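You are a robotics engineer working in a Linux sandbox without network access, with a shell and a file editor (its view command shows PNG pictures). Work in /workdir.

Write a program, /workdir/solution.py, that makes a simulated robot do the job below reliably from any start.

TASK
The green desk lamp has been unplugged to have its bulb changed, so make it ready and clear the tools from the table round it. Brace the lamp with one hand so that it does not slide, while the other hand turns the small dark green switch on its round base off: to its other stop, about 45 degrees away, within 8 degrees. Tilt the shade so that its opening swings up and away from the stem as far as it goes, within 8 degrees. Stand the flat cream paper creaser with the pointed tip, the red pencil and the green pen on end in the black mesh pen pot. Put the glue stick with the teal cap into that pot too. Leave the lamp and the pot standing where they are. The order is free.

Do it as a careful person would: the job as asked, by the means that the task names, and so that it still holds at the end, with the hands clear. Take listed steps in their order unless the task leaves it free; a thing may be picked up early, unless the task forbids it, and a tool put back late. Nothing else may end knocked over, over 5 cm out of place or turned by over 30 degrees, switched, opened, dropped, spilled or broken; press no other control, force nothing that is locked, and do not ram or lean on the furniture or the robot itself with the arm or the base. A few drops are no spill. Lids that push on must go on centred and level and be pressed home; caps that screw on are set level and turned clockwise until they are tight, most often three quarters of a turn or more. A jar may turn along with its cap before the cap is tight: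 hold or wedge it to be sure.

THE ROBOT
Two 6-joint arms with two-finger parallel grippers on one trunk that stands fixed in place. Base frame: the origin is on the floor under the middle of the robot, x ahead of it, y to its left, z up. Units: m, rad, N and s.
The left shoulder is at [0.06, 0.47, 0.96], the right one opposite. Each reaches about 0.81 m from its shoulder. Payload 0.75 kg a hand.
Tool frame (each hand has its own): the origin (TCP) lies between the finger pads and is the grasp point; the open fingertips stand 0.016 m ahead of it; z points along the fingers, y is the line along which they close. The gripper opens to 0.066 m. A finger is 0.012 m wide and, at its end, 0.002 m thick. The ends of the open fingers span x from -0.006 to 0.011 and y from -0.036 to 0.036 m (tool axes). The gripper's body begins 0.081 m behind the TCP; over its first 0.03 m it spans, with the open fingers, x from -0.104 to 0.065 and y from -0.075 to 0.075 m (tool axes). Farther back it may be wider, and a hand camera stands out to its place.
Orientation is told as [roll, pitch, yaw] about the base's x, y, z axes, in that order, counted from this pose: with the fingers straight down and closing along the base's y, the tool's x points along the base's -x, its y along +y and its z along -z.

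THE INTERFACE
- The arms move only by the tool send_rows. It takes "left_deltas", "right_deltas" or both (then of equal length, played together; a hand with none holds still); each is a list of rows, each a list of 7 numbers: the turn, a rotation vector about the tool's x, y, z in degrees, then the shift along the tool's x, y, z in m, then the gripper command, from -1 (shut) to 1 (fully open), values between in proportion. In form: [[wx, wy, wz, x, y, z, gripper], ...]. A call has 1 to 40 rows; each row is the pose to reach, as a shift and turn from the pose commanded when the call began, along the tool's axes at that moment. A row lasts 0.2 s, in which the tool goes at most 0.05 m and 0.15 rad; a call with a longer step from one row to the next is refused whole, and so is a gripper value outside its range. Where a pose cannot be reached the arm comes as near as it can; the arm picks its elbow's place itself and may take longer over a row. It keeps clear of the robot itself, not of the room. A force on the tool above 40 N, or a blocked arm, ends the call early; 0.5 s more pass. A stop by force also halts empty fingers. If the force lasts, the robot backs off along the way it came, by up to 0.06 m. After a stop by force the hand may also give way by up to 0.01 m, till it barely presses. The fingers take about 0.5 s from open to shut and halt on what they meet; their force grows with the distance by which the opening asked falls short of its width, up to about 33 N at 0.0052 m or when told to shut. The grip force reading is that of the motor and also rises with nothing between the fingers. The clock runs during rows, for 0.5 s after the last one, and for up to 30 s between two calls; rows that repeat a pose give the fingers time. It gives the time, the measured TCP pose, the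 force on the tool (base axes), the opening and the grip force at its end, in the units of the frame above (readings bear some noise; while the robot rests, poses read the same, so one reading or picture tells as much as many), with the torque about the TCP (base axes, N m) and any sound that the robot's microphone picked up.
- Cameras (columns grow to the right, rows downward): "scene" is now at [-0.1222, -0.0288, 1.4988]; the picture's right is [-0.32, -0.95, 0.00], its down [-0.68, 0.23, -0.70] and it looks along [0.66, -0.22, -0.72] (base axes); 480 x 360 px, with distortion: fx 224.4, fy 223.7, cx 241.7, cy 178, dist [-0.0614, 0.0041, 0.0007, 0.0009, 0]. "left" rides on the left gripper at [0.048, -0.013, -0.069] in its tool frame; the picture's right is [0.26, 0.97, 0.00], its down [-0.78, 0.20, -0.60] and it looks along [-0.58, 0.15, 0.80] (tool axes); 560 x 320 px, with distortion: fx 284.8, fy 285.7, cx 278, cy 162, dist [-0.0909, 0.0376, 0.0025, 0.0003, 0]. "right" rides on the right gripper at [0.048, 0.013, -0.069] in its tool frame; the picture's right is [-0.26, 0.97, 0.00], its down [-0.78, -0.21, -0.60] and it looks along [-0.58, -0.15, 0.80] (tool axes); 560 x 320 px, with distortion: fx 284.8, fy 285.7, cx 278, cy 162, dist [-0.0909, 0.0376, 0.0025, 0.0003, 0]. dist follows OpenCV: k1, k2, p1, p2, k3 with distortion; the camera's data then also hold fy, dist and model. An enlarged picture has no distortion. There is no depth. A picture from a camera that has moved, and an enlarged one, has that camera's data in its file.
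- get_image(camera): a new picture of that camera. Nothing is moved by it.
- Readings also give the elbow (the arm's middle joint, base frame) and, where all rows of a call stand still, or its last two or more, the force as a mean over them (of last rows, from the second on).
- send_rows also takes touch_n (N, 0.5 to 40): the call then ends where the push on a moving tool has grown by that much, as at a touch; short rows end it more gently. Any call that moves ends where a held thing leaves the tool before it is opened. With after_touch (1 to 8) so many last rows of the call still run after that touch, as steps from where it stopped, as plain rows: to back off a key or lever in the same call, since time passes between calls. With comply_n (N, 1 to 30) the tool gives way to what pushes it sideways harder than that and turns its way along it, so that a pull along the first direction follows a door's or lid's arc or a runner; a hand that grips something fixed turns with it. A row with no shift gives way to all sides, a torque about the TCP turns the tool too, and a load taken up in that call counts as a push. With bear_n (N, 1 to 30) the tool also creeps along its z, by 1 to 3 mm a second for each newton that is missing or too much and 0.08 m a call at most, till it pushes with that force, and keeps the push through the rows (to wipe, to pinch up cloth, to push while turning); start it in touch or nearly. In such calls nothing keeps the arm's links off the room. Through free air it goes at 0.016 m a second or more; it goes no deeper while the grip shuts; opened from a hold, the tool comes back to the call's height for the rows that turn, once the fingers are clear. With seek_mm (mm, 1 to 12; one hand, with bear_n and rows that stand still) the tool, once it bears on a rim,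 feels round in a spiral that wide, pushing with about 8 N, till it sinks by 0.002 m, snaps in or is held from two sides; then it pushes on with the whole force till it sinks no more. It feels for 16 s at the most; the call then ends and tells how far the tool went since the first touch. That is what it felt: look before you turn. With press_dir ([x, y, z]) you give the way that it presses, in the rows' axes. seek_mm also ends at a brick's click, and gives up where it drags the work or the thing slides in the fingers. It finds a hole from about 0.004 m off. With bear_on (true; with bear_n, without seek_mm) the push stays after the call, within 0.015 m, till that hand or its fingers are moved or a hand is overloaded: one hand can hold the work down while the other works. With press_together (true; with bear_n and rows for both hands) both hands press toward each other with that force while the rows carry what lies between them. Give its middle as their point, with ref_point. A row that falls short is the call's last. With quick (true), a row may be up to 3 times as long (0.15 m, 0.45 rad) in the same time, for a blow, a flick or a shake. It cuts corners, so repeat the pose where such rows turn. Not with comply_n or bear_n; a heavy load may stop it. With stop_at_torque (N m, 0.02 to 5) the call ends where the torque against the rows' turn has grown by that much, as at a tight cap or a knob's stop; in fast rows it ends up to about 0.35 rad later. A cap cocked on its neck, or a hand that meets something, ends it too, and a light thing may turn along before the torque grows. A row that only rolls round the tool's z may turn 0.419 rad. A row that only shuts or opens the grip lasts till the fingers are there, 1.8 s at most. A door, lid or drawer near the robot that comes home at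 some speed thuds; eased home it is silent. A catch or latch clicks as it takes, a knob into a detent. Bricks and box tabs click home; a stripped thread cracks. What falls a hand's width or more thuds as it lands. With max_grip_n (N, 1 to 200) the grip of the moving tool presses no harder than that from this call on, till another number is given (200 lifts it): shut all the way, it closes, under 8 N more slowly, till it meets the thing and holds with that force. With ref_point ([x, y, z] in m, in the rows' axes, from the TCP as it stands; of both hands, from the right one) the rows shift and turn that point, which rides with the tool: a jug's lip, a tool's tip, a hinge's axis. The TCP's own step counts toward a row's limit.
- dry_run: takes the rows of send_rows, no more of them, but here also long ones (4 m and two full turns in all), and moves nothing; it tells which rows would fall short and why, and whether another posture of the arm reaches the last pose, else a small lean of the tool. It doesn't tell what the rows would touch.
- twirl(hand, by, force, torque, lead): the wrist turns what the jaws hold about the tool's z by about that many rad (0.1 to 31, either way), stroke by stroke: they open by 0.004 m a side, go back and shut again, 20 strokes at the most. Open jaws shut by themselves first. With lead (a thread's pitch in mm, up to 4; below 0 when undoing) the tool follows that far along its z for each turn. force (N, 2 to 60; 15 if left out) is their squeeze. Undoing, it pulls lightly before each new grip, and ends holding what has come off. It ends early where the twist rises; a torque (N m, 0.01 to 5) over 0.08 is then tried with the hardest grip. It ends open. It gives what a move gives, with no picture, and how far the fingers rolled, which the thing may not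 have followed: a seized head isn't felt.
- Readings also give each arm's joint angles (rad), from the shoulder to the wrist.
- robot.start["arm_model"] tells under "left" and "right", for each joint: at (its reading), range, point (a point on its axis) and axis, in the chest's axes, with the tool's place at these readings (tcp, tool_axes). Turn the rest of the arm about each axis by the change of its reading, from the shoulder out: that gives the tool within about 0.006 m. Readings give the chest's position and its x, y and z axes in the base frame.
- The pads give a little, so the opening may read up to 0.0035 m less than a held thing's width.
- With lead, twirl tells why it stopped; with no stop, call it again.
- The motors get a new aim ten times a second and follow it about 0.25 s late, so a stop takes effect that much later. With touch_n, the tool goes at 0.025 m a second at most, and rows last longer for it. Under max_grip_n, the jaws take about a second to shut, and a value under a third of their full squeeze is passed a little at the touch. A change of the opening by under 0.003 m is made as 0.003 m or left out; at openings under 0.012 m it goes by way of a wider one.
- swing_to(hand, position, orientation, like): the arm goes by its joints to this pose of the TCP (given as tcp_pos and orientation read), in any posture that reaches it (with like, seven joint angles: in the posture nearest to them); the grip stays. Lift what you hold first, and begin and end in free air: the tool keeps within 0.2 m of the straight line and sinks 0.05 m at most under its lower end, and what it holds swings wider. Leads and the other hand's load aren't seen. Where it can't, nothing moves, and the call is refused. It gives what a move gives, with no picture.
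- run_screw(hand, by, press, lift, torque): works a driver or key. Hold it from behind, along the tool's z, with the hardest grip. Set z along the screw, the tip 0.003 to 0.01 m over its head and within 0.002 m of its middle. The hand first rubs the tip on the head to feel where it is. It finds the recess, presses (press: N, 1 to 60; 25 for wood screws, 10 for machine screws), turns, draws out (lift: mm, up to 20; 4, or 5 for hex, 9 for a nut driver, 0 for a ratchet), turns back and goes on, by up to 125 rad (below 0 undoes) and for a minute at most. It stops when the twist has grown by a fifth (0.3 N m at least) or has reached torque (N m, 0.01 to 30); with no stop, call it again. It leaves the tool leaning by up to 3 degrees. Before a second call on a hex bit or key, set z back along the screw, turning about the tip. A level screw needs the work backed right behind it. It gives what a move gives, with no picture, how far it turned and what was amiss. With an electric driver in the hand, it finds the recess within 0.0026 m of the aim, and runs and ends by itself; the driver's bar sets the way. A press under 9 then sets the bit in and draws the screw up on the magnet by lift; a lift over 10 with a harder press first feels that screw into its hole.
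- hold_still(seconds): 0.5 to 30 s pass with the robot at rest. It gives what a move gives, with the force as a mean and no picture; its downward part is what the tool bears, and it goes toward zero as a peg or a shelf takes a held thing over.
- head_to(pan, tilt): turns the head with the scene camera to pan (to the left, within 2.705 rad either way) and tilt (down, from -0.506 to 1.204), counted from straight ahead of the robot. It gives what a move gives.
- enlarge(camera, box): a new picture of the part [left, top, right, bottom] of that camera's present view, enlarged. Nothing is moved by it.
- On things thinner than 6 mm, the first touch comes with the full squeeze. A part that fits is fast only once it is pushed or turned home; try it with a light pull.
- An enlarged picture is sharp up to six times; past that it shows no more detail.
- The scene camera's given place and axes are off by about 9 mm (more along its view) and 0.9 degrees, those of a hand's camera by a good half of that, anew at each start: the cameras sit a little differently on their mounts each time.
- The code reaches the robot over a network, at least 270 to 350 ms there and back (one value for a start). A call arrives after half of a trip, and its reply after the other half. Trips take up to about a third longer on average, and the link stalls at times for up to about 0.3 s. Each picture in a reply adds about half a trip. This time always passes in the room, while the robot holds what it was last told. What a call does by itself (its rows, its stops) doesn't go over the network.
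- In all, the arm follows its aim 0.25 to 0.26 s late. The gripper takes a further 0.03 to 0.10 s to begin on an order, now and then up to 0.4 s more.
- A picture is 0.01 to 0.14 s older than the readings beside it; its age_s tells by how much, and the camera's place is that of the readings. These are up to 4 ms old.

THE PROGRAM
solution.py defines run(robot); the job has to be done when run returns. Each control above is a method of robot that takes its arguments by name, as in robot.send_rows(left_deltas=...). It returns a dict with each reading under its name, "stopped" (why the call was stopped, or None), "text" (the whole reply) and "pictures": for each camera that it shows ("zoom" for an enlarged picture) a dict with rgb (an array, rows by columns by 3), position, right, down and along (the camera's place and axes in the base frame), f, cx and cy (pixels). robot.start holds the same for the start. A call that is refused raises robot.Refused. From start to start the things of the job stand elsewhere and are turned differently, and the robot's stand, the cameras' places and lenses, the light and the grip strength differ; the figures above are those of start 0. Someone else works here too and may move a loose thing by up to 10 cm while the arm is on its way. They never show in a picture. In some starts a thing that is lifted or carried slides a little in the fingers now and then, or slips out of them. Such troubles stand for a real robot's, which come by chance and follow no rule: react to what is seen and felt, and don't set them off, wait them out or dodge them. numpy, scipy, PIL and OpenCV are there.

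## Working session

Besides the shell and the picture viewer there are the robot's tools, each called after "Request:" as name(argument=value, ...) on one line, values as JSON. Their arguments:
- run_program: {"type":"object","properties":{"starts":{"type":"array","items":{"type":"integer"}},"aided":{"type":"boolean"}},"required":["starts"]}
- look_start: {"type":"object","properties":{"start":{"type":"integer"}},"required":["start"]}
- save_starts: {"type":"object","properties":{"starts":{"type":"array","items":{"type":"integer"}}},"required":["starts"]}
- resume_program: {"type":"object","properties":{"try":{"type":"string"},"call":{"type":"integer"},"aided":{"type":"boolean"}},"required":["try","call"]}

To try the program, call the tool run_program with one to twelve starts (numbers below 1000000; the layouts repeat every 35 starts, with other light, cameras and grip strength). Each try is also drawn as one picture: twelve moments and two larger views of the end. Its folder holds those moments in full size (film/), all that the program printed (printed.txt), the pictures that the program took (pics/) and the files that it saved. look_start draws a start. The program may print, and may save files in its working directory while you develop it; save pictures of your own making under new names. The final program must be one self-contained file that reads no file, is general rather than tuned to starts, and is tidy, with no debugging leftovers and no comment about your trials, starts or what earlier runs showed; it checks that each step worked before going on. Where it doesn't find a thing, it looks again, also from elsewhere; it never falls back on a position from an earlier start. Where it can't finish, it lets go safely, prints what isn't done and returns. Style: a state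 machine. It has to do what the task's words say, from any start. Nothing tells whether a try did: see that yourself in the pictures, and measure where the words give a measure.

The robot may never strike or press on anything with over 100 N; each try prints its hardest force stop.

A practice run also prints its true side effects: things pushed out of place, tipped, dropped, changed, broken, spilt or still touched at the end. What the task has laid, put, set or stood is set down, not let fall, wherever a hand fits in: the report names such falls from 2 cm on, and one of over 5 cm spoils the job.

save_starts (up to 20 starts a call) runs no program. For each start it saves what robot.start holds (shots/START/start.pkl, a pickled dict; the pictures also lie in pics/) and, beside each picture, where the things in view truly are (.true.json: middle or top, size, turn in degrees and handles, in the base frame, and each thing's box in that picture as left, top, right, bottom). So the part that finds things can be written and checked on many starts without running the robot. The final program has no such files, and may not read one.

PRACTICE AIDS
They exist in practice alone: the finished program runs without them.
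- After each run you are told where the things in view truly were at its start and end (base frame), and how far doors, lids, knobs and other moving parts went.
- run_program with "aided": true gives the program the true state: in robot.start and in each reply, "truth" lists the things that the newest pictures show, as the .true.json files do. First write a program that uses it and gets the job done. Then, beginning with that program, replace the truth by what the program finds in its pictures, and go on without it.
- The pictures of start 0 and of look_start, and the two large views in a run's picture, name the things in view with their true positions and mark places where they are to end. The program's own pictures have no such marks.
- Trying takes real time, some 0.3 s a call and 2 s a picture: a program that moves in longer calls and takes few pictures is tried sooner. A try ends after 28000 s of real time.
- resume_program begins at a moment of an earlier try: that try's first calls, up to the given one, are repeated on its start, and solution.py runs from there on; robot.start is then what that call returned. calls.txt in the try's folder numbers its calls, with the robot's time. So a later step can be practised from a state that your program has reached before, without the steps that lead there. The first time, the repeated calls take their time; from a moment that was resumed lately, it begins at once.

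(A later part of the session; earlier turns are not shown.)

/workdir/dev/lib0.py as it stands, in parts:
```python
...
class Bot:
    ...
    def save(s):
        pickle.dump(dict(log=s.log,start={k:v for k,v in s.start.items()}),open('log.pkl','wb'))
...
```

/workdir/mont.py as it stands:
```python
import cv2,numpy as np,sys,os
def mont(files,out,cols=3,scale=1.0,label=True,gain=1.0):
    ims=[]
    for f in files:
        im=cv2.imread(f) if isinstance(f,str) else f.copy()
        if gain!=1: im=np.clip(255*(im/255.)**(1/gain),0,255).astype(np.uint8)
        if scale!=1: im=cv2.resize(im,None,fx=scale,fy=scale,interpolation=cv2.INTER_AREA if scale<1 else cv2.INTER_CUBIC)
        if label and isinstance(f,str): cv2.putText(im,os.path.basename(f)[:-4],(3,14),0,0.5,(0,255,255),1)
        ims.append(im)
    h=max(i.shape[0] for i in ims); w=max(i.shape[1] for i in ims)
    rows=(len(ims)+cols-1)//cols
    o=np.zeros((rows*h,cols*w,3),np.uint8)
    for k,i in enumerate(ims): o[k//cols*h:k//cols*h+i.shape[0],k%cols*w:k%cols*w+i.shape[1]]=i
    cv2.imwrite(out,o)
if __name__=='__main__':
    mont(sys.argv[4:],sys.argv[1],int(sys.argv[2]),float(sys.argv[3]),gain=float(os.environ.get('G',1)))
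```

```bash
cd /workdir && cat src/50_arm.py
```

```text
# ---------------------------------------------------------------- moving

class Servo:
    """Learns how far from its command each joint comes to rest: its sag, less the friction in its way."""

    # For each joint, in mrad: the offset, the sag per N m of load, the friction, and the friction per N m.
    EXPECTED = [(0, 0, 2.5, 0), (-3.4, 2.9, 10.8, 1.2), (0, 0, 8.5, 0), (0, 20, 4, 0), (0, 5, 6, 0), (0, 0, 6, 0)]
    SPREAD = [(2, 0, 1, 0), (3, 0.5, 2, 0.3), (2, 0.7, 2, 0), (5, 15, 2, 0), (2, 6, 2, 0), (4, 0, 2, 0)]
    DRIFT = [(3, 0, 1, 0), (4, 0, 2, 0), (4, 0, 1.5, 0), (9, 0, 1.5, 0), (4, 0, 1.5, 0), (8, 0, 1.5, 0)]

    def __init__(self, side):
        self.side, self.terms = side, np.array(self.EXPECTED) / 1000
        self.doubt = self.variances(self.SPREAD)

    @staticmethod
    def variances(spreads):
        return np.eye(4) * (np.array(spreads)[:, None] / 1000) ** 2

    def factors(self, q, direction):
        load = np.r_[0, joint_loads(self.side, q), 0]
        return np.c_[np.ones(6), load, -direction, -direction * np.abs(load)]

    def offset(self, q, direction):
        return (self.factors(q, direction) * self.terms).sum(1)

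    def learn(self, q, direction, offset, distance):
        """A Kalman step for the joints that have just moved."""
        self.doubt += self.variances(self.DRIFT) * (0.02 + distance)
        factors = self.factors(q, direction) * np.abs(direction)[:, None]
        link = np.einsum("jab,jb->ja", self.doubt, factors)
        gain = link / ((link * factors).sum(1, keepdims=True) + 0.0012 ** 2)
        self.terms += gain * np.clip(offset - self.offset(q, direction), -0.015, 0.015)[:, None]
        self.doubt -= gain[:, :, None] * link[:, None]


class Arm:
    """One arm, moved in calibrated joint angles with its sag and friction allowed for."""

    def __init__(self, rig, name):
        self.rig, self.name, self.side = rig, name, SIDES[name]
        self.servo = Servo(self.side)
        self.command, self.grip = self.read_joints(), 1.0
        self.way_out, self.anchored = [], False

    def read_joints(self):
        return np.delete(np.array(self.rig.state[self.name + "_joint angles"], float), 2)

    def joints(self):
        q = self.read_joints()
        return q + self.rig.calibration.joint_errors(self.side, q)

    def pose(self):
        return forward(self.side, self.joints())[:2]

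    def opening(self):
        return self.rig.state[self.name + "_opening"]

    def force(self):
        return self.rig.state[self.name + "_ft_force"]

    def balls(self):
        centres, radii = arm_balls(self.side, self.joints()[None], hand_balls(self.side, self.opening()))
        return centres[0], radii

    def distance(self):
        """The distance function of this arm as it stands, with a margin."""
        centres, radii = self.balls()
        return partial(balls_distance, centres, radii + 0.012)

    def follow(self, waypoints, speed=0.2, free=True):
        """Go through waypoints, easing in and out, and let the joints relax there.

        Free means that the arm touches nothing, so that the servo can learn from the move.
        """
        waypoints = np.array(waypoints)
        marks = np.r_[0, np.cumsum(travel(waypoints[1:], waypoints[:-1]) + 1e-9)]
        count = int(np.ceil(1.5 * marks[-1] / (0.2 * speed)))
        ease = np.linspace(0, 1, count + 2)[1:]
        path = np.stack([np.interp(marks[-1] * ease ** 2 * (3 - 2 * ease), marks, q) for q in waypoints.T], -1)
        commands, turning_point, direction = [], waypoints[0], np.zeros(6)
        for q in path:
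            moved = np.abs(q - turning_point) > 0.002
            direction = np.where(moved, np.sign(q - turning_point), direction)
            turning_point = np.where(moved, q, turning_point)
            commands.append(self.command_for(q, direction))
        self.send(commands + [commands[-1], commands[-1], self.command_for(path[-1], 0.25 * direction)])
        if free and travel(path[-1], HOME) > 0.1:
            self.servo.learn(path[-1], direction, self.read_joints() - commands[-1], marks[-1])

    def command_for(self, q, direction):
        return q - self.rig.calibration.joint_errors(self.side, q) - self.servo.offset(q, direction)

    def send(self, commands):
        """Play joint commands as rows of tool poses."""
        fine = []
        for a, b in zip([self.command] + commands[:-1], commands):
            (p, q), (r, s) = forward(self.side, [a, b])[:2]
            steps = max(length(q - p) / 0.045, length(turn_vector(r.T @ s)) / 0.135, 1e-3)
            fine.extend(np.linspace(a, b, 1 + int(np.ceil(steps)))[1:])
        for k in range(0, len(fine), 40):
            origin, origin_axes = forward(self.side, self.command)[:2]
            tcps, axes = forward(self.side, fine[k:k + 40])[:2]
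            rows = np.c_[np.degrees(turn_vector(origin_axes.T @ axes)), (tcps - origin) @ origin_axes,
                         np.full(len(tcps), self.grip)]
            reply = self.rig.call("send_rows", **{self.name + "_deltas": rows.tolist()})
            self.command = fine[k:k + 40][-1]
            if reply["stopped"] or "out of reach" in reply["text"]:
                self.command, self.anchored = self.command_for(self.joints(), np.zeros(6)), False
                raise Trouble(f"the {self.name} arm was stopped: {reply['stopped'] or 'out of reach'}")

    def anchor(self):
        """Command the home pose outright, so that the rows count from a known pose."""
        tcp, axes = forward(self.side, HOME)[:2]
        reply = self.rig.call("swing_to", hand=self.name, position=tcp.tolist(), like=np.insert(HOME, 2, 0).tolist(),
                              orientation=Rotation.from_matrix(axes @ FINGERS_DOWN).as_euler("xyz").tolist())
        self.anchored = not reply["stopped"]
        self.command = HOME if self.anchored else self.command_for(self.joints(), np.zeros(6))

    def settle(self, goal, tolerance=0.0015):
        """Nudge the arm until the tool rests at this posture."""
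        for _ in range(3):
            if length(self.pose()[0] - forward(self.side, goal)[0]) < tolerance:
                break
            self.follow([self.joints(), goal])

    def line(self, tcp, axes=None, speed=0.08, settle=False, free=True):
        """Move the tool straight to a pose."""
        start, start_axes = self.pose()
        axes = start_axes if axes is None else axes
        share = np.linspace(0, 1, 9)[:, None]
        q, room = solve_line(self.side, start + share * (tcp - start),
                             start_axes @ turn(share * turn_vector(start_axes.T @ axes)))
        if room < -0.06:
            raise Trouble(f"the {self.name} arm can't go that way")
        self.follow(q, speed, free)
        if settle:
            self.settle(q[-1])

    def press_along(self, postures, speed=0.03):
        """Go through postures against a resistance, adding to each aim what the arm lags by, within bounds."""
        aim, lag = self.joints(), 0
        for q in postures:
            self.follow([aim, q + lag], speed, free=False)
            aim = q + lag
            lag = (aim - self.joints()) * min(1, 0.022 / travel(aim, self.joints()))

    def holds(self):
        return self.grip == -1 and self.opening() > EMPTY

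    def back_off(self):
        """Take the noted way out from among the things."""
        while self.way_out:
            self.line(self.pose()[0] + self.way_out.pop(0), free=False)

    def set_opening(self, opening):
        self.grip = float(np.clip(2 * opening / MAX_OPENING - 1, -1, 1))
        self.send([self.command] * 4)


class Rig:
    """The robot with its latest readings, its cameras and their calibration."""

    def __init__(self, robot):
        self.robot, self.state = robot, robot.start
        self.calibration = Calibration()
        self.arms = {name: Arm(self, name) for name in SIDES}
        self.overview, self.table = None, None
        for name, side in SIDES.items():
            picture = robot.start["pictures"][name]
            axes = Rotation.from_euler("xyz", robot.start[name + "_orientation"]).as_matrix() @ FINGERS_DOWN
            self.calibration.mount[side] = (axes.T @ (picture["position"] - np.array(robot.start[name + "_tcp_pos"])),
                                            axes.T @ camera_axes(picture))

    def call(self, control, **arguments):
        try:
            reply = getattr(self.robot, control)(**arguments)
        except self.robot.Refused as refusal:
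            raise Trouble(f"{control} was refused: {refusal}") from refusal
        if "clock" in reply:
            self.state = reply
        return reply

    def picture(self, camera):
        return self.call("get_image", camera=camera)["pictures"][camera]

    def arm_solids(self, arms):
        corners = unit(np.array(combinations(*[[-1, 0, 1]] * 3)).T + 1e-9)
        return [centre + 1.05 * radius * corners for arm in arms for centre, radius in zip(*arm.balls())]

    def close_up(self, points, least=84):
        """An enlarged scene picture that holds these points."""
        view = self.calibration.scene_view(self.overview)
        pixels = view.project(np.reshape(points, (-1, 3)))
        width = min(max(least, *(np.ptp(pixels, axis=0) * [1, 4 / 3])), view.size[0])
        half = np.array([width / 2, width * 3 / 8])
        middle = np.clip((pixels.min(0) + pixels.max(0)) / 2, half, view.size - half)
        box = np.round(np.r_[middle - half, middle + half]).astype(int).tolist()
        picture = self.call("enlarge", camera="scene", box=box)["pictures"]["zoom"]
        return self.calibration.scene_view(picture).hide(self.arm_solids(self.arms.values()))

    def tiles(self, xs, ys):
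        """Enlarged pictures of the table between these lines."""
        return [self.close_up([(x, y, TABLE) for x in depth for y in (width[0] - 0.015, width[1] + 0.015)])
                for depth in zip(xs, xs[1:]) for width in zip(ys, ys[1:])]

    def map_table(self):
        self.call("head_to", pan=0.0, tilt=0.85)
        self.overview = self.picture("scene")
        self.table = TableMap(self.tiles([0.19, 0.44, 0.8], [-0.53, -0.26, 0.01, 0.28, 0.55]))

    def hand_look(self, arm):
        """A hand picture; where it shows enough of the table, it also refines the calibration."""
        picture, q = self.picture(arm.name), arm.read_joints()
        clear = View(picture, *self.calibration.camera_in_tool(arm.side)).hide(finger_solids(arm.opening())).clear
        self.calibration.register(arm.side, q, picture, clear, self.table, self.overview)
        others = [other for other in self.arms.values() if other is not arm]
        return View(picture, *self.calibration.hand_pose(arm.side, q), clear).hide(self.arm_solids(others))
```

```bash
cd /workdir && python3 - <<'E'
from PIL import Image, ImageDraw
rows=[('027_start237',['212_right','213_zoom','224_zoom','225_zoom']),
('028_start216',['295_left','296_zoom','306_zoom','307_zoom']),
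('028_start219',['202_left','203_zoom','212_zoom','213_zoom']),
('028_start220',['293_left','294_zoom','306_zoom','307_zoom']),
('027_start241',['169_left','170_zoom','179_zoom','180_zoom'])]
H=300
W=Image.new('RGB',(525+3*400,H*len(rows)))
for j,(r,names) in enumerate(rows):
    x=0
    for n in names:
        im=Image.open(f'runs/{r}/pics/{n}.png').convert('RGB'); s=H/im.height
        im=im.resize((int(im.width*s),H)); ImageDraw.Draw(im).text((4,4),r[4:]+' '+n,fill='yellow'); W.paste(im,(x,j*H)); x+=im.width
W.save('/tmp/slips.png')
E
for x in "027_start237 176 187" "028_start216 253 264" "028_start219 167 177" "028_start220 252 264" "027_start241 138 147"; do set -- $x; sed -n "$2,$3p" runs/$1/calls.txt | tr '\n' ';'; echo; done
```

```text
176 573.1 s send_rows;177 573.5 s get_image;178 574.7 s enlarge;179 578.1 s send_rows;180 580.1 s send_rows;181 582.0 s send_rows;182 584.6 s send_rows;183 586.5 s send_rows;184 589.2 s send_rows;185 591.2 s hold_still;186 597.1 s send_rows;187 598.3 s swing_to;
253 747.3 s send_rows;254 747.7 s get_image;255 748.8 s enlarge;256 752.6 s send_rows;257 755.5 s send_rows;258 757.4 s send_rows;259 759.3 s send_rows;260 761.8 s send_rows;261 765.6 s send_rows;262 767.5 s hold_still;263 773.0 s send_rows;264 774.1 s swing_to;
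167 513.6 s send_rows;168 513.9 s get_image;169 514.9 s enlarge;170 518.1 s send_rows;171 520.4 s send_rows;172 522.2 s send_rows;173 524.8 s send_rows;174 526.6 s hold_still;175 535.6 s send_rows;176 537.3 s send_rows;177 538.4 s swing_to;
252 766.3 s send_rows;253 766.6 s get_image;254 767.5 s enlarge;255 770.8 s send_rows;256 772.6 s send_rows;257 774.5 s send_rows;258 776.3 s send_rows;259 778.9 s send_rows;260 780.8 s send_rows;261 783.5 s send_rows;262 785.4 s hold_still;263 791.4 s send_rows;264 792.6 s swing_to;
138 479.2 s send_rows;139 479.5 s get_image;140 480.5 s enlarge;141 483.9 s send_rows;142 485.7 s send_rows;143 488.3 s send_rows;144 490.2 s send_rows;145 491.9 s hold_still;146 494.9 s send_rows;147 503.9 s send_rows;
```

View /tmp/slips.png

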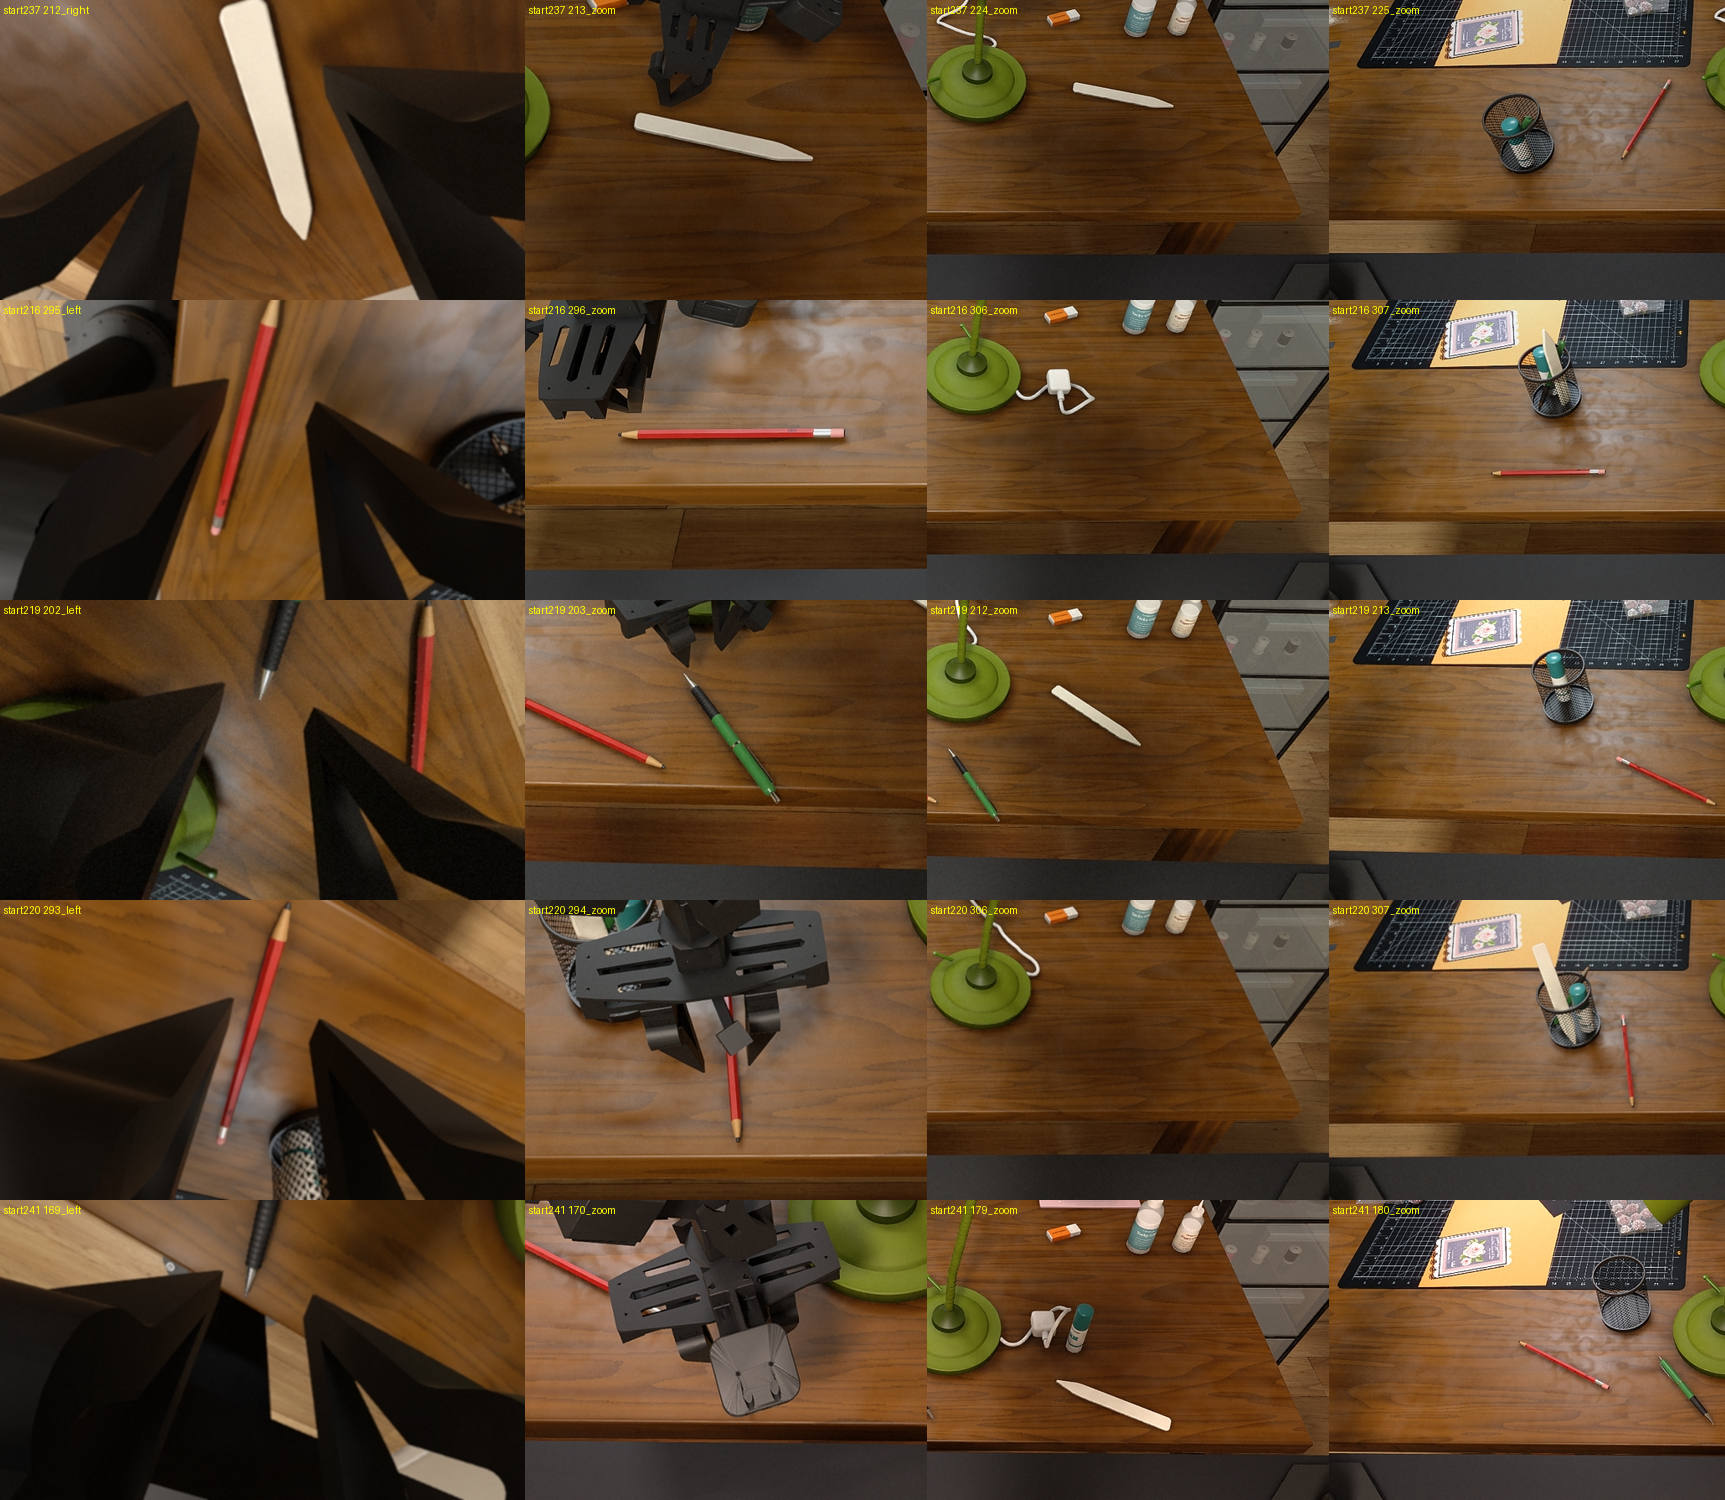

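```bash
cd /workdir && cat src/*.py dev/rec.py > solution.py && sed -n 60,140p dev/rec.py && cat dev/snap.py
```

```text
wrapm(Desk, 'plan_braced_push', lambda s, r, p: note('  push', att(r.push.arm, r.push.q[2]), r.push.merit, r.push.offsets, 'brace', att(r.brace.arm, r.brace.q[2]), r.brace.merit, mm(r.brace.tcps[-1])))
wrapm(Desk, 'gentlest_insert', lambda s, r, arm, *a, **k: k and r and note('  insert', att(arm, r[0].q[3]), r[0].merit, mm(r[0].feet - s.pot.centre), r[0].upward))
wrapm(Job, 'lower', lambda s, r, tcp: note('  foot', mm(r), 'dev', mm(r - (s.plan.feet + tcp - s.plan.tcps[3] - s.pot.centre)), 'gap', mm(s.desk.mouth_gap(s.tool, s.plan.feet[None], s.plan.upward[None], (s.plan.axes @ s.grasp.grip[1][:, 1])[None]))))
def _state(name):
    f = getattr(Job, name)
    def g(self):
        note('==', name, self.task, 't%.0f' % self.rig.state['clock'], 'cpu%.0f' % time.process_time(), 'mb%d' % (resource.getrusage(0).ru_maxrss >> 10))
        DESK.append(dict(call=len(LOG), state=name, task=self.task, lamp=(self.lamp.place.copy(), dict(self.lamp.angles)), pot=self.pot.centre.copy(),
                         tools=[(t.place, t.centre.copy(), t.axes.copy()) for t in self.desk.tools], joints=[a.joints() for a in self.arms], openings=[a.opening() for a in self.arms],
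                         grasp=self.grasp and (self.grasp.arm.name, self.grasp.grip), footholds=self.desk.footholds,
                         table=self.desk.table and (self.desk.table.position, cv2.imencode('.png', self.desk.table.wood.astype(np.uint8))[1])))
        open('notes.txt', 'w').write('\n'.join(NOTES) + '\n')
        try: return f(self)
        except Trouble as e: note('!!', e); raise
    g.__name__ = name; setattr(Job, name, g)
for n in 'calibrate review choose search brace push check_part reach take aim enter insert release check_pot put_down recover give_up report'.split(): _state(n)
def run(robot):
    job = Job(robot)
    try: job.run()
    finally:
        open('notes.txt', 'w').write('\n'.join(NOTES) + '\n')
        pickle.dump(dict(log=LOG, snap=SNAP, desk=DESK, start=robot.start, cal=job.rig.calibration.__dict__, truth=TRUTH, overview=job.rig.overview,
                         clutter=job.desk.clutter and np.argwhere(job.desk.clutter.taken)), open('log.pkl', 'wb'))
from off import *
def pic(D,call):
    p=list(D['log'][call-1]['reply']['pictures'].values())[0]; return dict(p,rgb=cv2.imdecode(p['rgb'],1))
def views(D,s):
    return [View(pic(D,c) if c else dict(p,rgb=cv2.imdecode(p['rgb'],1)),pos,ax,cv2.imdecode(cl,0)) for c,pos,ax,cl,p in s['views']]
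def truth_at(D,call,name):
    name=name.replace('paper creaser','bone folder').replace('pot','pen pot')
    for e in D['log'][call-1:max(call-4,0):-1]:
        for t in e['reply'].get('truth',[]):
            if t['name']==name: return t
TOOLS={t.name:t for t in the_tools()}
def outline_of(s): return Pot.OUTLINE if s['kind']=='pot' else Lamp.OUTLINES[s['name']] if s['kind']=='part' else TOOLS[s['name']].outline
def tile(v,outline,c,a,size=.13,out=320,more=None):
    im=(255*(v.rgb[...,::-1]/255.)**.6).astype(np.uint8); im[v.clear==0]=im[v.clear==0]*[1,.8,.8]+[0,0,0]
    im=draw(v,outline,c,a,im)
    if more: im=draw(v,outline,*more,im,col=(255,255,0))
    if v.size[0]==560: return cv2.resize(im,(out,out*320//560),interpolation=cv2.INTER_AREA)
    return crop(im,v,c,size,out)
def show(items,size=.13,cols=4,out=320):
    ims=[]
    for r,call,kind,*name in items:
        D,cal=load(r); s=[s for s in D['snap'] if s['call']==call and s['kind']==kind and (not name or s['name']==name[0])][0]
        V=views(D,s); V=[v for k,v in enumerate(V) if k==0 or s['views'][k][0]!=s['views'][k-1][0]]
        for v in V[:2]:
            im=tile(v,outline_of(s),s['found']['centre'],s['found']['axes'],size,out); cv2.putText(im,f"{r[9:]} #{call}",(3,14),0,.5,(0,255,255),1); ims.append(im)
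    mont(ims,'/workdir/v/a.png',cols)
```

Request:
run_program(starts=[241], aided=true)

```text
start 241: the program ran to its end; ended at 851 s after 301 calls; force stops 0; side effects: none; picture: runs/029_start241/film.png
truly, at the start (base frame, m): green desk lamp middle [0.425, -0.015, 0.939], turned 179.0 degrees; lamp switch middle [0.494, 0.001, 0.79], turned to 45.0 degrees (shut 0.0, open 45.0); lamp shade middle [0.406, 0.023, 1.063], turned to 0.1 degrees (shut -35.0, open 20.0); bone folder middle [0.293, -0.256, 0.752], turned 65.0 degrees; pen pot middle [0.463, 0.152, 0.799], turned 88.0 degrees; pencil middle [0.36, 0.238, 0.754], turned 62.0 degrees; pen middle [0.303, 0.115, 0.755], turned -160.0 degrees; glue stick middle [0.394, -0.216, 0.798], turned -139.0 degrees
truly, at the end (base frame, m): green desk lamp middle [0.424, -0.015, 0.939], turned 178.0 degrees; lamp switch middle [0.5, 0.008, 0.782], turned to -0.0 degrees (shut 0.0, open 45.0); lamp shade middle [0.407, 0.052, 1.095], turned to -34.7 degrees (shut -35.0, open 20.0); bone folder middle [0.454, 0.149, 0.828], turned 17.0 degrees; pen pot middle [0.463, 0.152, 0.799], turned 88.0 degrees; pencil middle [0.455, 0.169, 0.84], turned 104.0 degrees; pen middle [0.453, 0.152, 0.813], turned -141.0 degrees; glue stick middle [0.463, 0.128, 0.802], turned 144.0 degrees
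truly, parts that move: lamp switch turns from 0 (shut) to 45 (open) degrees: 45 at the start, 0 to 45 on the way, -0 at the end; lamp shade turns from -35 (shut) to 20 (open) degrees: 0.1 at the start, -35 to 0.8 on the way, -34.7 at the end
Setback in enter: the pen did not pass the pot's mouth freely.
The job is done.
```

```bash
cd /workdir && cp dev/final_026.py solution.py && md5sum solution.py && ls runs | tail -2
```

```text
cdeb1b7b3d8d6e0c7561198c5c36cbe5  solution.py
028_start244
029_start241
```

```bash
cd /workdir && grep -E "==|near|grasp|!!|foot|insert" runs/029_start241/notes.txt | sed 's/  */ /g' | cut -c1-170 | head -90; echo; grep -h " near " runs/02[0-9]_*/notes.txt runs/01[6-9]_*/notes.txt 2>/dev/null | sed -E 's/.* near (.*) c([-0-9.]+) s([0-9.]+).*/\1|\2|\3/' | python3 -c "
import sys,collections,numpy as np
d=collections.defaultdict(list)
for l in sys.stdin:
    n,c,s=l.strip().split('|'); d[n].append(float(c))
for n,v in d.items(): print(n,len(v),np.sort(v)[:14], np.median(v))"; cat dev/off.py
```

```text
#0 == calibrate None t0 cpu1 mb86
#45 == choose None t114 cpu39 mb354
#45 == reach glue stick t114 cpu39 mb354
#45 grasp r az62 t15 1.58 relay [13,0,43]
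#49 near glue stick c0.70 s2.95 [396,-213,798] [0. 0. 1.] [1,0,0] T[394,-216,798] y-139 t0
#49 == take glue stick t150 cpu48 mb354
#57 == put_down glue stick t166 cpu49 mb354
#63 == review glue stick t188 cpu54 mb354
#68 == choose glue stick t200 cpu57 mb354
#68 == reach glue stick t200 cpu57 mb354
#68 grasp l az-58 t0 3.78 [4,0,44]
#73 near glue stick c0.66 s2.13 [263,49,798] [0. 0. 1.] [-2,0,0] T[264,47,798] y-121 t0
#73 == take glue stick t218 cpu58 mb354
#79 == aim glue stick t229 cpu60 mb354
#79 insert l az-90 t9 2.04 [0,-18,9] [0. 0.159 0.987]
#83 == enter glue stick t248 cpu64 mb354
#87 foot [2,-7,86] dev [2,-2,1] gap [20]
#87 == insert glue stick t255 cpu65 mb354
#90 foot [0,-18,10] dev [-1,0,1] gap [20]
#90 == release glue stick t262 cpu67 mb354
#93 == check_pot glue stick t271 cpu67 mb354
#101 == choose glue stick t283 cpu72 mb354
#101 == brace switch t283 cpu72 mb354
#108 == push switch t313 cpu75 mb354
#121 == check_part switch t350 cpu77 mb354
#124 == review switch t357 cpu77 mb354
#130 == choose switch t372 cpu79 mb354
#130 == brace shade t372 cpu79 mb354
#137 == push shade t402 cpu87 mb354
#150 == check_part shade t443 cpu87 mb354
#154 == review shade t456 cpu88 mb354
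#160 == choose shade t472 cpu90 mb354
#160 == reach pen t472 cpu90 mb354
#160 grasp l az-48 t0 5.39 [50,0,11]
#165 near pen c0.73 s0.69 [302,116,755] [-0.94 -0.35 0. ] [-2,-1,0] T[303,115,755] y-160 t0
#165 == take pen t488 cpu93 mb354
#173 == aim pen t504 cpu94 mb354
#173 insert l az-105 t82 2.69 [9,16,9] [-0.138 -0.08 0.987]
#176 == enter pen t514 cpu97 mb354
#183 foot [-5,-2,85] dev [-3,-12,0] gap [15]
#183 !! the pen did not pass the pot's mouth freely
#183 == recover pen t527 cpu98 mb354
#185 == aim pen t534 cpu98 mb354
#185 insert l az-120 t73 2.72 [9,16,9] [-0.138 -0.08 0.987]
#188 == enter pen t538 cpu101 mb354
#192 foot [-2,10,85] dev [-1,0,0] gap [15]
#192 == insert pen t545 cpu103 mb354
#195 foot [11,17,9] dev [1,1,0] gap [15]
#195 == release pen t552 cpu105 mb354
#198 == check_pot pen t561 cpu105 mb354
#206 == choose pen t576 cpu110 mb354
#206 == reach paper creaser t576 cpu110 mb354
#206 grasp r az-141 t0 1.85 relay [64,0,14]
#210 near paper creaser c0.97 s1.89 [297,-252,752] [0.42 0.91 0. ] [-1,0,0] T[293,-256,752] y65 t0
#210 == take paper creaser t602 cpu122 mb354
#220 == put_down paper creaser t623 cpu124 mb354
#227 == review paper creaser t650 cpu129 mb354
#232 == choose paper creaser t660 cpu132 mb354
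#232 == reach paper creaser t660 cpu132 mb354
#232 grasp l az-80 t30 4.08 [-46,0,45]
#237 near paper creaser c0.98 s2.79 [290,-177,752] [ 0.18 -0.98 0. ] [-1,-2,0] T[288,-178,752] y-80 t0
#237 == take paper creaser t684 cpu136 mb354
#244 == aim paper creaser t699 cpu138 mb354
#244 insert l az-15 t60 1.77 [16,9,9] [0. 0. 1.]
#248 == enter paper creaser t716 cpu144 mb361
#254 foot [13,11,82] dev [-2,2,-4] gap [9]
#254 == insert paper creaser t727 cpu146 mb361
#257 foot [15,10,8] dev [0,1,-1] gap [9]
#257 == release paper creaser t735 cpu148 mb361
#260 == check_pot paper creaser t746 cpu148 mb362
#269 == choose paper creaser t766 cpu154 mb362
#269 == reach pencil t766 cpu154 mb362
#269 grasp l az-117 t15 4.20 [59,0,28]
#273 near pencil c0.98 s1.53 [358,242,754] [0.46 0.89 0. ] [1,-1,0] T[360,238,754] y62 t0
#273 == take pencil t782 cpu157 mb362
#279 == aim pencil t794 cpu158 mb362
#279 insert l az-120 t75 1.33 [-9,16,9] [0. 0. 1.]
#283 == enter pencil t809 cpu161 mb362
#287 foot [-9,14,88] dev [0,-1,2] gap [15]
#287 == insert pencil t816 cpu163 mb362
#290 foot [-9,15,11] dev [0,-1,2] gap [14]
#290 == release pencil t822 cpu165 mb362
#293 == check_pot pencil t831 cpu165 mb362
#301 == choose pencil t847 cpu170 mb362
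#301 == report pencil t847 cpu170 mb362

glue stick 83 [0.6  0.6  0.61 0.63 0.63 0.63 0.63 0.64 0.65 0.65 0.65 0.65 0.65 0.65] 0.73
pen 67 [0.   0.04 0.08 0.16 0.22 0.53 0.58 0.62 0.62 0.62 0.63 0.64 0.65 0.65] 0.77
paper creaser 99 [-0.    0.32  0.73  0.77  0.78  0.8   0.81  0.83  0.83  0.84  0.84  0.85
  0.85  0.86] 0.94
pencil 60 [-0.    0.    0.26  0.73  0.73  0.74  0.79  0.8   0.81  0.81  0.81  0.82
  0.83  0.83] 0.935
import sys,glob,pickle,time; sys.path.insert(0,'/workdir')
from mont import mont
exec('\n'.join(open(f).read() for f in sorted(glob.glob('/workdir/src/[1-9]*.py'))))
np.set_printoptions(precision=3,suppress=True,linewidth=200)
def load(run):
    D=pickle.load(open(f'/workdir/runs/{run}/log.pkl','rb'))
    cal=Calibration(); cal.__dict__.update(D['cal']); return D,cal
def rq(e,h): return np.delete(np.array(e['state'][h+'_joint angles']),2)
def hand_pics(D):
    for k,e in enumerate(D['log']):
        if e['control']=='get_image' and e['kw']['camera'] in SIDES: h=e['kw']['camera']; yield k,e,h,e['reply']['pictures'][h]
def recal(run,verbose=True):
    """replay calibration offline"""
    D,old=load(run); cal=Calibration(); cal.mount=old.mount
    T=TableMap([cal.scene_view(t) for t in D['tiles']]); done=set(); V=[]; prev=None; msg=[]
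    for k,e,h,p in hand_pics(D):
        s=SIDES[h]; q=rq(e,h)
        if s not in done: cal.fit_fingertips(s,[p]); done.add(s)
        if prev is not None and np.abs(q-prev).max()<1e-3: continue
        prev=q
        clear=View(p,*cal.camera_in_tool(s)).hide(finger_solids(e['state'][h+'_opening'])).clear
        b=forward(s,q+cal.joint_errors(s,q))[0]
        ok=cal.register(s,q,p,clear,T,D['overview']); a=forward(s,q+cal.joint_errors(s,q))[0]
        msg.append(f"{h[0]}:{length(a-b)*1000:.1f}" if ok else h[0]+':FAIL'); V.append((s,q,p,clear,cal.play[s].copy(),ok))
    if verbose: print(run,' '.join(msg))
    return D,cal,[View(p,*cal.hand_pose(s,q,None,pl),c) for s,q,p,c,pl,ok in V]
def cached():
    C=pickle.load(open('/workdir/dev/recal.pkl','rb'))
    for r,(c,V) in C.items():
        D,cal=load(r); cal.__dict__.update(c)
        yield r,D,cal,[View(*v) for v in V]
def truth0(D):
    T={t['name']:t for t in D['start']['truth']}
    for e in D['log'][:14]:
        for t in e['reply'].get('truth',[]): T.setdefault(t['name'],t)
    for k,t in D['truth'].items(): T.setdefault(k,t)
    return T
def draw(view,outline,origin,axes,im=None,col=(255,0,255),k=1):
    im=cv2.resize(view.rgb[...,::-1].copy(),None,fx=k,fy=k,interpolation=cv2.INTER_CUBIC) if im is None else im
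    p,t,o=(outline[:,j:j+3]@axes.T for j in(0,3,6)); p=p+origin; r=unit(p-view.position)
    a=unit(np.cross(t,r)+o-r*(o*r).sum(-1,keepdims=True)+1e-9)
    for u in view.project(p+a*outline[:,9:10]): cv2.circle(im,tuple(np.round(((u+.5)*k-.5)*16).clip(-1e6,1e6).astype(int).tolist()),14,col,-1,cv2.LINE_AA,4)
    return im
def crop(im,view,p,size,out=240,k=1):
    u=(view.project(np.array(p))+.5)*k-.5; s=size*view.focal[0]*k/max((p-view.position)@view.axes[:,2],.01)
    return cv2.warpAffine(im,np.float32([[2*s/out,0,u[0]-s],[0,2*s/out,u[1]-s]]),(out,out),flags=cv2.INTER_LINEAR|cv2.WARP_INVERSE_MAP)
def zooms(D,cal): return [cal.scene_view(e['reply']['pictures']['zoom']) for e in D['log'] if e['control']=='enlarge']
def drawlamp(v,L,k=1):
    im=draw(v,L.BODY,*L.frame(),k=k)
    for p in L.OUTLINES: draw(v,L.OUTLINES[p],*L.part_frame(p),im,k=k)
    return im
def showclutter(M,C):
    h=(C.taken*np.arange(1,C.taken.shape[2]+1)).max(2)*5; h=cv2.resize(h.astype(np.float32),M.rgb.shape[1::-1],interpolation=cv2.INTER_NEAREST)
    im=(M.rgb[...,::-1]*.6).astype(np.uint8); col=cv2.applyColorMap((h*1.5).clip(0,255).astype(np.uint8),cv2.COLORMAP_JET); im[h>0]=col[h>0]
    return im[::-1,::-1][60:660,100:-50]
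```

```bash
cd /workdir && cat src/10_geometry.py && cat runs/027_start241/pics/062_right.json && echo && cat runs/027_start241/pics/063_zoom.json
```

```text
"""Make the desk lamp ready and put the tools round it into the pen pot.

The parts, in order: geometry and kinematics; pictures and the calibration of arms and cameras
against the table's grain; outlines of the things and their search in the pictures; keeping clear;
moving; planning the steps; and the state machine (Job) that does the steps and checks each of them.
"""

from functools import cached_property, partial
from types import SimpleNamespace

import cv2
import numpy as np
from scipy.ndimage import binary_propagation, distance_transform_edt, label, map_coordinates
from scipy.spatial.transform import Rotation

TABLE = 0.75
UP = np.array([0.0, 0.0, 1.0])
FINGERS_DOWN = np.diag([-1.0, 1.0, -1.0])
SIDES = {"left": 1, "right": -1}
MAX_OPENING, EMPTY = 0.066, 0.002
# In tool axes: the middle of the fingers' ends, their two corners, and where the pads hold a thing.
FINGERTIP = np.array([0.0035, 0.0, 0.016])
FINGERTIP_CORNERS = FINGERTIP + np.outer([-0.005, 0.005], [1, 0, 0])
PADS = np.array([0.0035, 0.0, 0.011])


class Trouble(Exception):
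    """A step did not work; the state machine decides how to go on."""


# ---------------------------------------------------------------- geometry

def unit(v):
    v = np.asarray(v, float)
    return v / np.linalg.norm(v, axis=-1, keepdims=True)


def length(v):
    return np.linalg.norm(v, axis=-1)


def turn(rotvec):
    rotvec = np.array(rotvec, float)
    return Rotation.from_rotvec(rotvec.reshape(-1, 3)).as_matrix().reshape(rotvec.shape + (3,))


def turn_vector(matrix):
    return Rotation.from_matrix(matrix).as_rotvec()


def about_y(angle):
    return turn(np.multiply.outer(angle, [0.0, 1.0, 0.0]))


def about_z(angle):
    return turn(np.multiply.outer(angle, UP))


def heading(angle):
    """Level unit vector(s) at this bearing."""
    return np.stack([np.cos(angle), np.sin(angle), np.zeros_like(angle)], -1)


def bearing(v):
    return np.arctan2(v[..., 1], v[..., 0])


def leaning(towards, tilt, roll):
    """Tool axes with the fingers tilted from straight down towards a bearing, then rolled."""
    return about_z(towards) @ about_y(-np.asarray(tilt)) @ FINGERS_DOWN @ about_z(roll)


def relative(origin, axes, point, point_axes):
    """A pose as seen from a frame."""
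    return np.einsum("...i,...ij->...j", point - origin, axes), np.swapaxes(axes, -1, -2) @ point_axes


def combinations(*ranges):
    return [grid.ravel() for grid in np.meshgrid(*ranges, indexing="ij")]


def at_height(point, z):
    return np.array([point[0], point[1], z])


def ring(centre, radius, count=48):
    return centre + radius * heading(np.linspace(0, 2 * np.pi, count, endpoint=False))


# ---------------------------------------------------------------- kinematics

UPPER_ARM, FOREARM, HAND, ARM_BEND = 0.3059, 0.300, 0.1998, 0.196
# With the elbow any straighter, the joints' friction reads as a large force on the tool.
WRIST_REACH = 0.588
# The wrist's pitch is kept positive, so that no path crosses its singularity.
JOINT_LOW = np.array([-1.2, -1.2, 0.12, -2.92, 0.2, -2.85])
JOINT_HIGH = np.array([1.9, 1.185, 2.9, 2.92, 2.12, 2.85])
HOME = np.array([0.0, -0.335, 1.585, 0.0, 1.9, 0.0])


def shoulder(side):
    return np.array([0.06, 0.47 * side, 0.96])


def forward(side, q):
    """TCP, tool axes, elbow and forearm axes for joint angles (one set or many)."""
    q = np.asarray(q, float)
    base = about_z(-side * q[..., 0])
    elbow = shoulder(side) + UPPER_ARM * (base @ about_y(q[..., 1] + ARM_BEND))[..., 2]
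    forearm = base @ about_y(q[..., 1] + q[..., 2]) @ about_z(-side * q[..., 3])
    axes = forearm @ about_y(q[..., 4]) @ about_z(-side * q[..., 5])
    return elbow + FOREARM * forearm[..., 2] + HAND * axes[..., 2], axes, elbow, forearm


def inverse(side, tcp, axes):
    """Joint angles for tool poses, and how far (rad) they stay within their limits."""
    wrist = tcp - HAND * axes[..., 2] - shoulder(side)
    span = np.clip(length(wrist), 0.05, UPPER_ARM + FOREARM - 1e-6)
    slope = np.arctan2(length(wrist[..., :2]), wrist[..., 2])
    upper = slope - np.arccos((UPPER_ARM ** 2 + span ** 2 - FOREARM ** 2) / (2 * UPPER_ARM * span))
    lower = slope + np.arccos((FOREARM ** 2 + span ** 2 - UPPER_ARM ** 2) / (2 * FOREARM * span))
    rest = np.swapaxes(about_z(bearing(wrist)) @ about_y(lower), -1, -2) @ axes
    q = np.stack([-side * bearing(wrist), upper - ARM_BEND, lower - upper + ARM_BEND,
                  -side * np.arctan2(rest[..., 1, 2], rest[..., 0, 2]),
                  np.arccos(np.clip(rest[..., 2, 2], -1, 1)),
                  -side * np.arctan2(rest[..., 2, 1], -rest[..., 2, 0])], -1)
    room = np.minimum(q - JOINT_LOW, JOINT_HIGH - q).min(-1)
    return q, np.minimum(room, 5 * (WRIST_REACH - length(wrist)))


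def wrist_room(side, q):
    """How far the wrist is from where the arm can't be steered: over the shoulder, or at full stretch."""
    tcp, axes, _, _ = forward(side, q)
    wrist = tcp - HAND * axes[..., 2] - shoulder(side)
    return np.minimum(length(wrist[..., :2]) - 0.07, WRIST_REACH + 0.04 - length(wrist))


def joint_loads(side, q):
    """Rough torque of the arm's weight on joints 2 to 5."""
    tcp, axes, elbow, forearm = forward(side, q)
    wrist = tcp - HAND * axes[:, 2]
    pitch = heading(np.pi / 2 - side * q[0])
    weights = [(6.5, tcp - 0.1 * axes[:, 2]), (7.5, 0.4 * elbow + 0.6 * wrist), (8.0, (shoulder(side) + elbow) / 2)]
    joints = [(shoulder(side), pitch, 3), (elbow, pitch, 2), (wrist, -side * forearm[:, 2], 1),
              (wrist, forearm[:, 1], 1)]
    return np.array([sum(np.cross(axis, at - point)[2] * -weight for weight, at in weights[:count])
                     for point, axis, count in joints])
{"position": [0.5242, -0.2829, 0.8794], "right": [-0.572, -0.8127, 0.111], "down": [-0.4735, 0.4377, 0.7644], "along": [-0.6698, 0.3846, -0.6352], "f": 284.8, "cx": 278.0, "cy": 162.0, "fy": 285.7, "dist": [-0.0909, 0.0376, 0.0025, 0.0003, 0], "model": "radial", "age_s": 0.126}
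{"position": [-0.1204, -0.0002, 1.4942], "right": [-0.0017, -1.0, 0.0], "down": [-0.7523, 0.0012, -0.6589], "along": [0.6589, -0.0011, -0.7523], "f": 1235.0, "cx": -90.4, "cy": 62.5, "age_s": 0.141}
```

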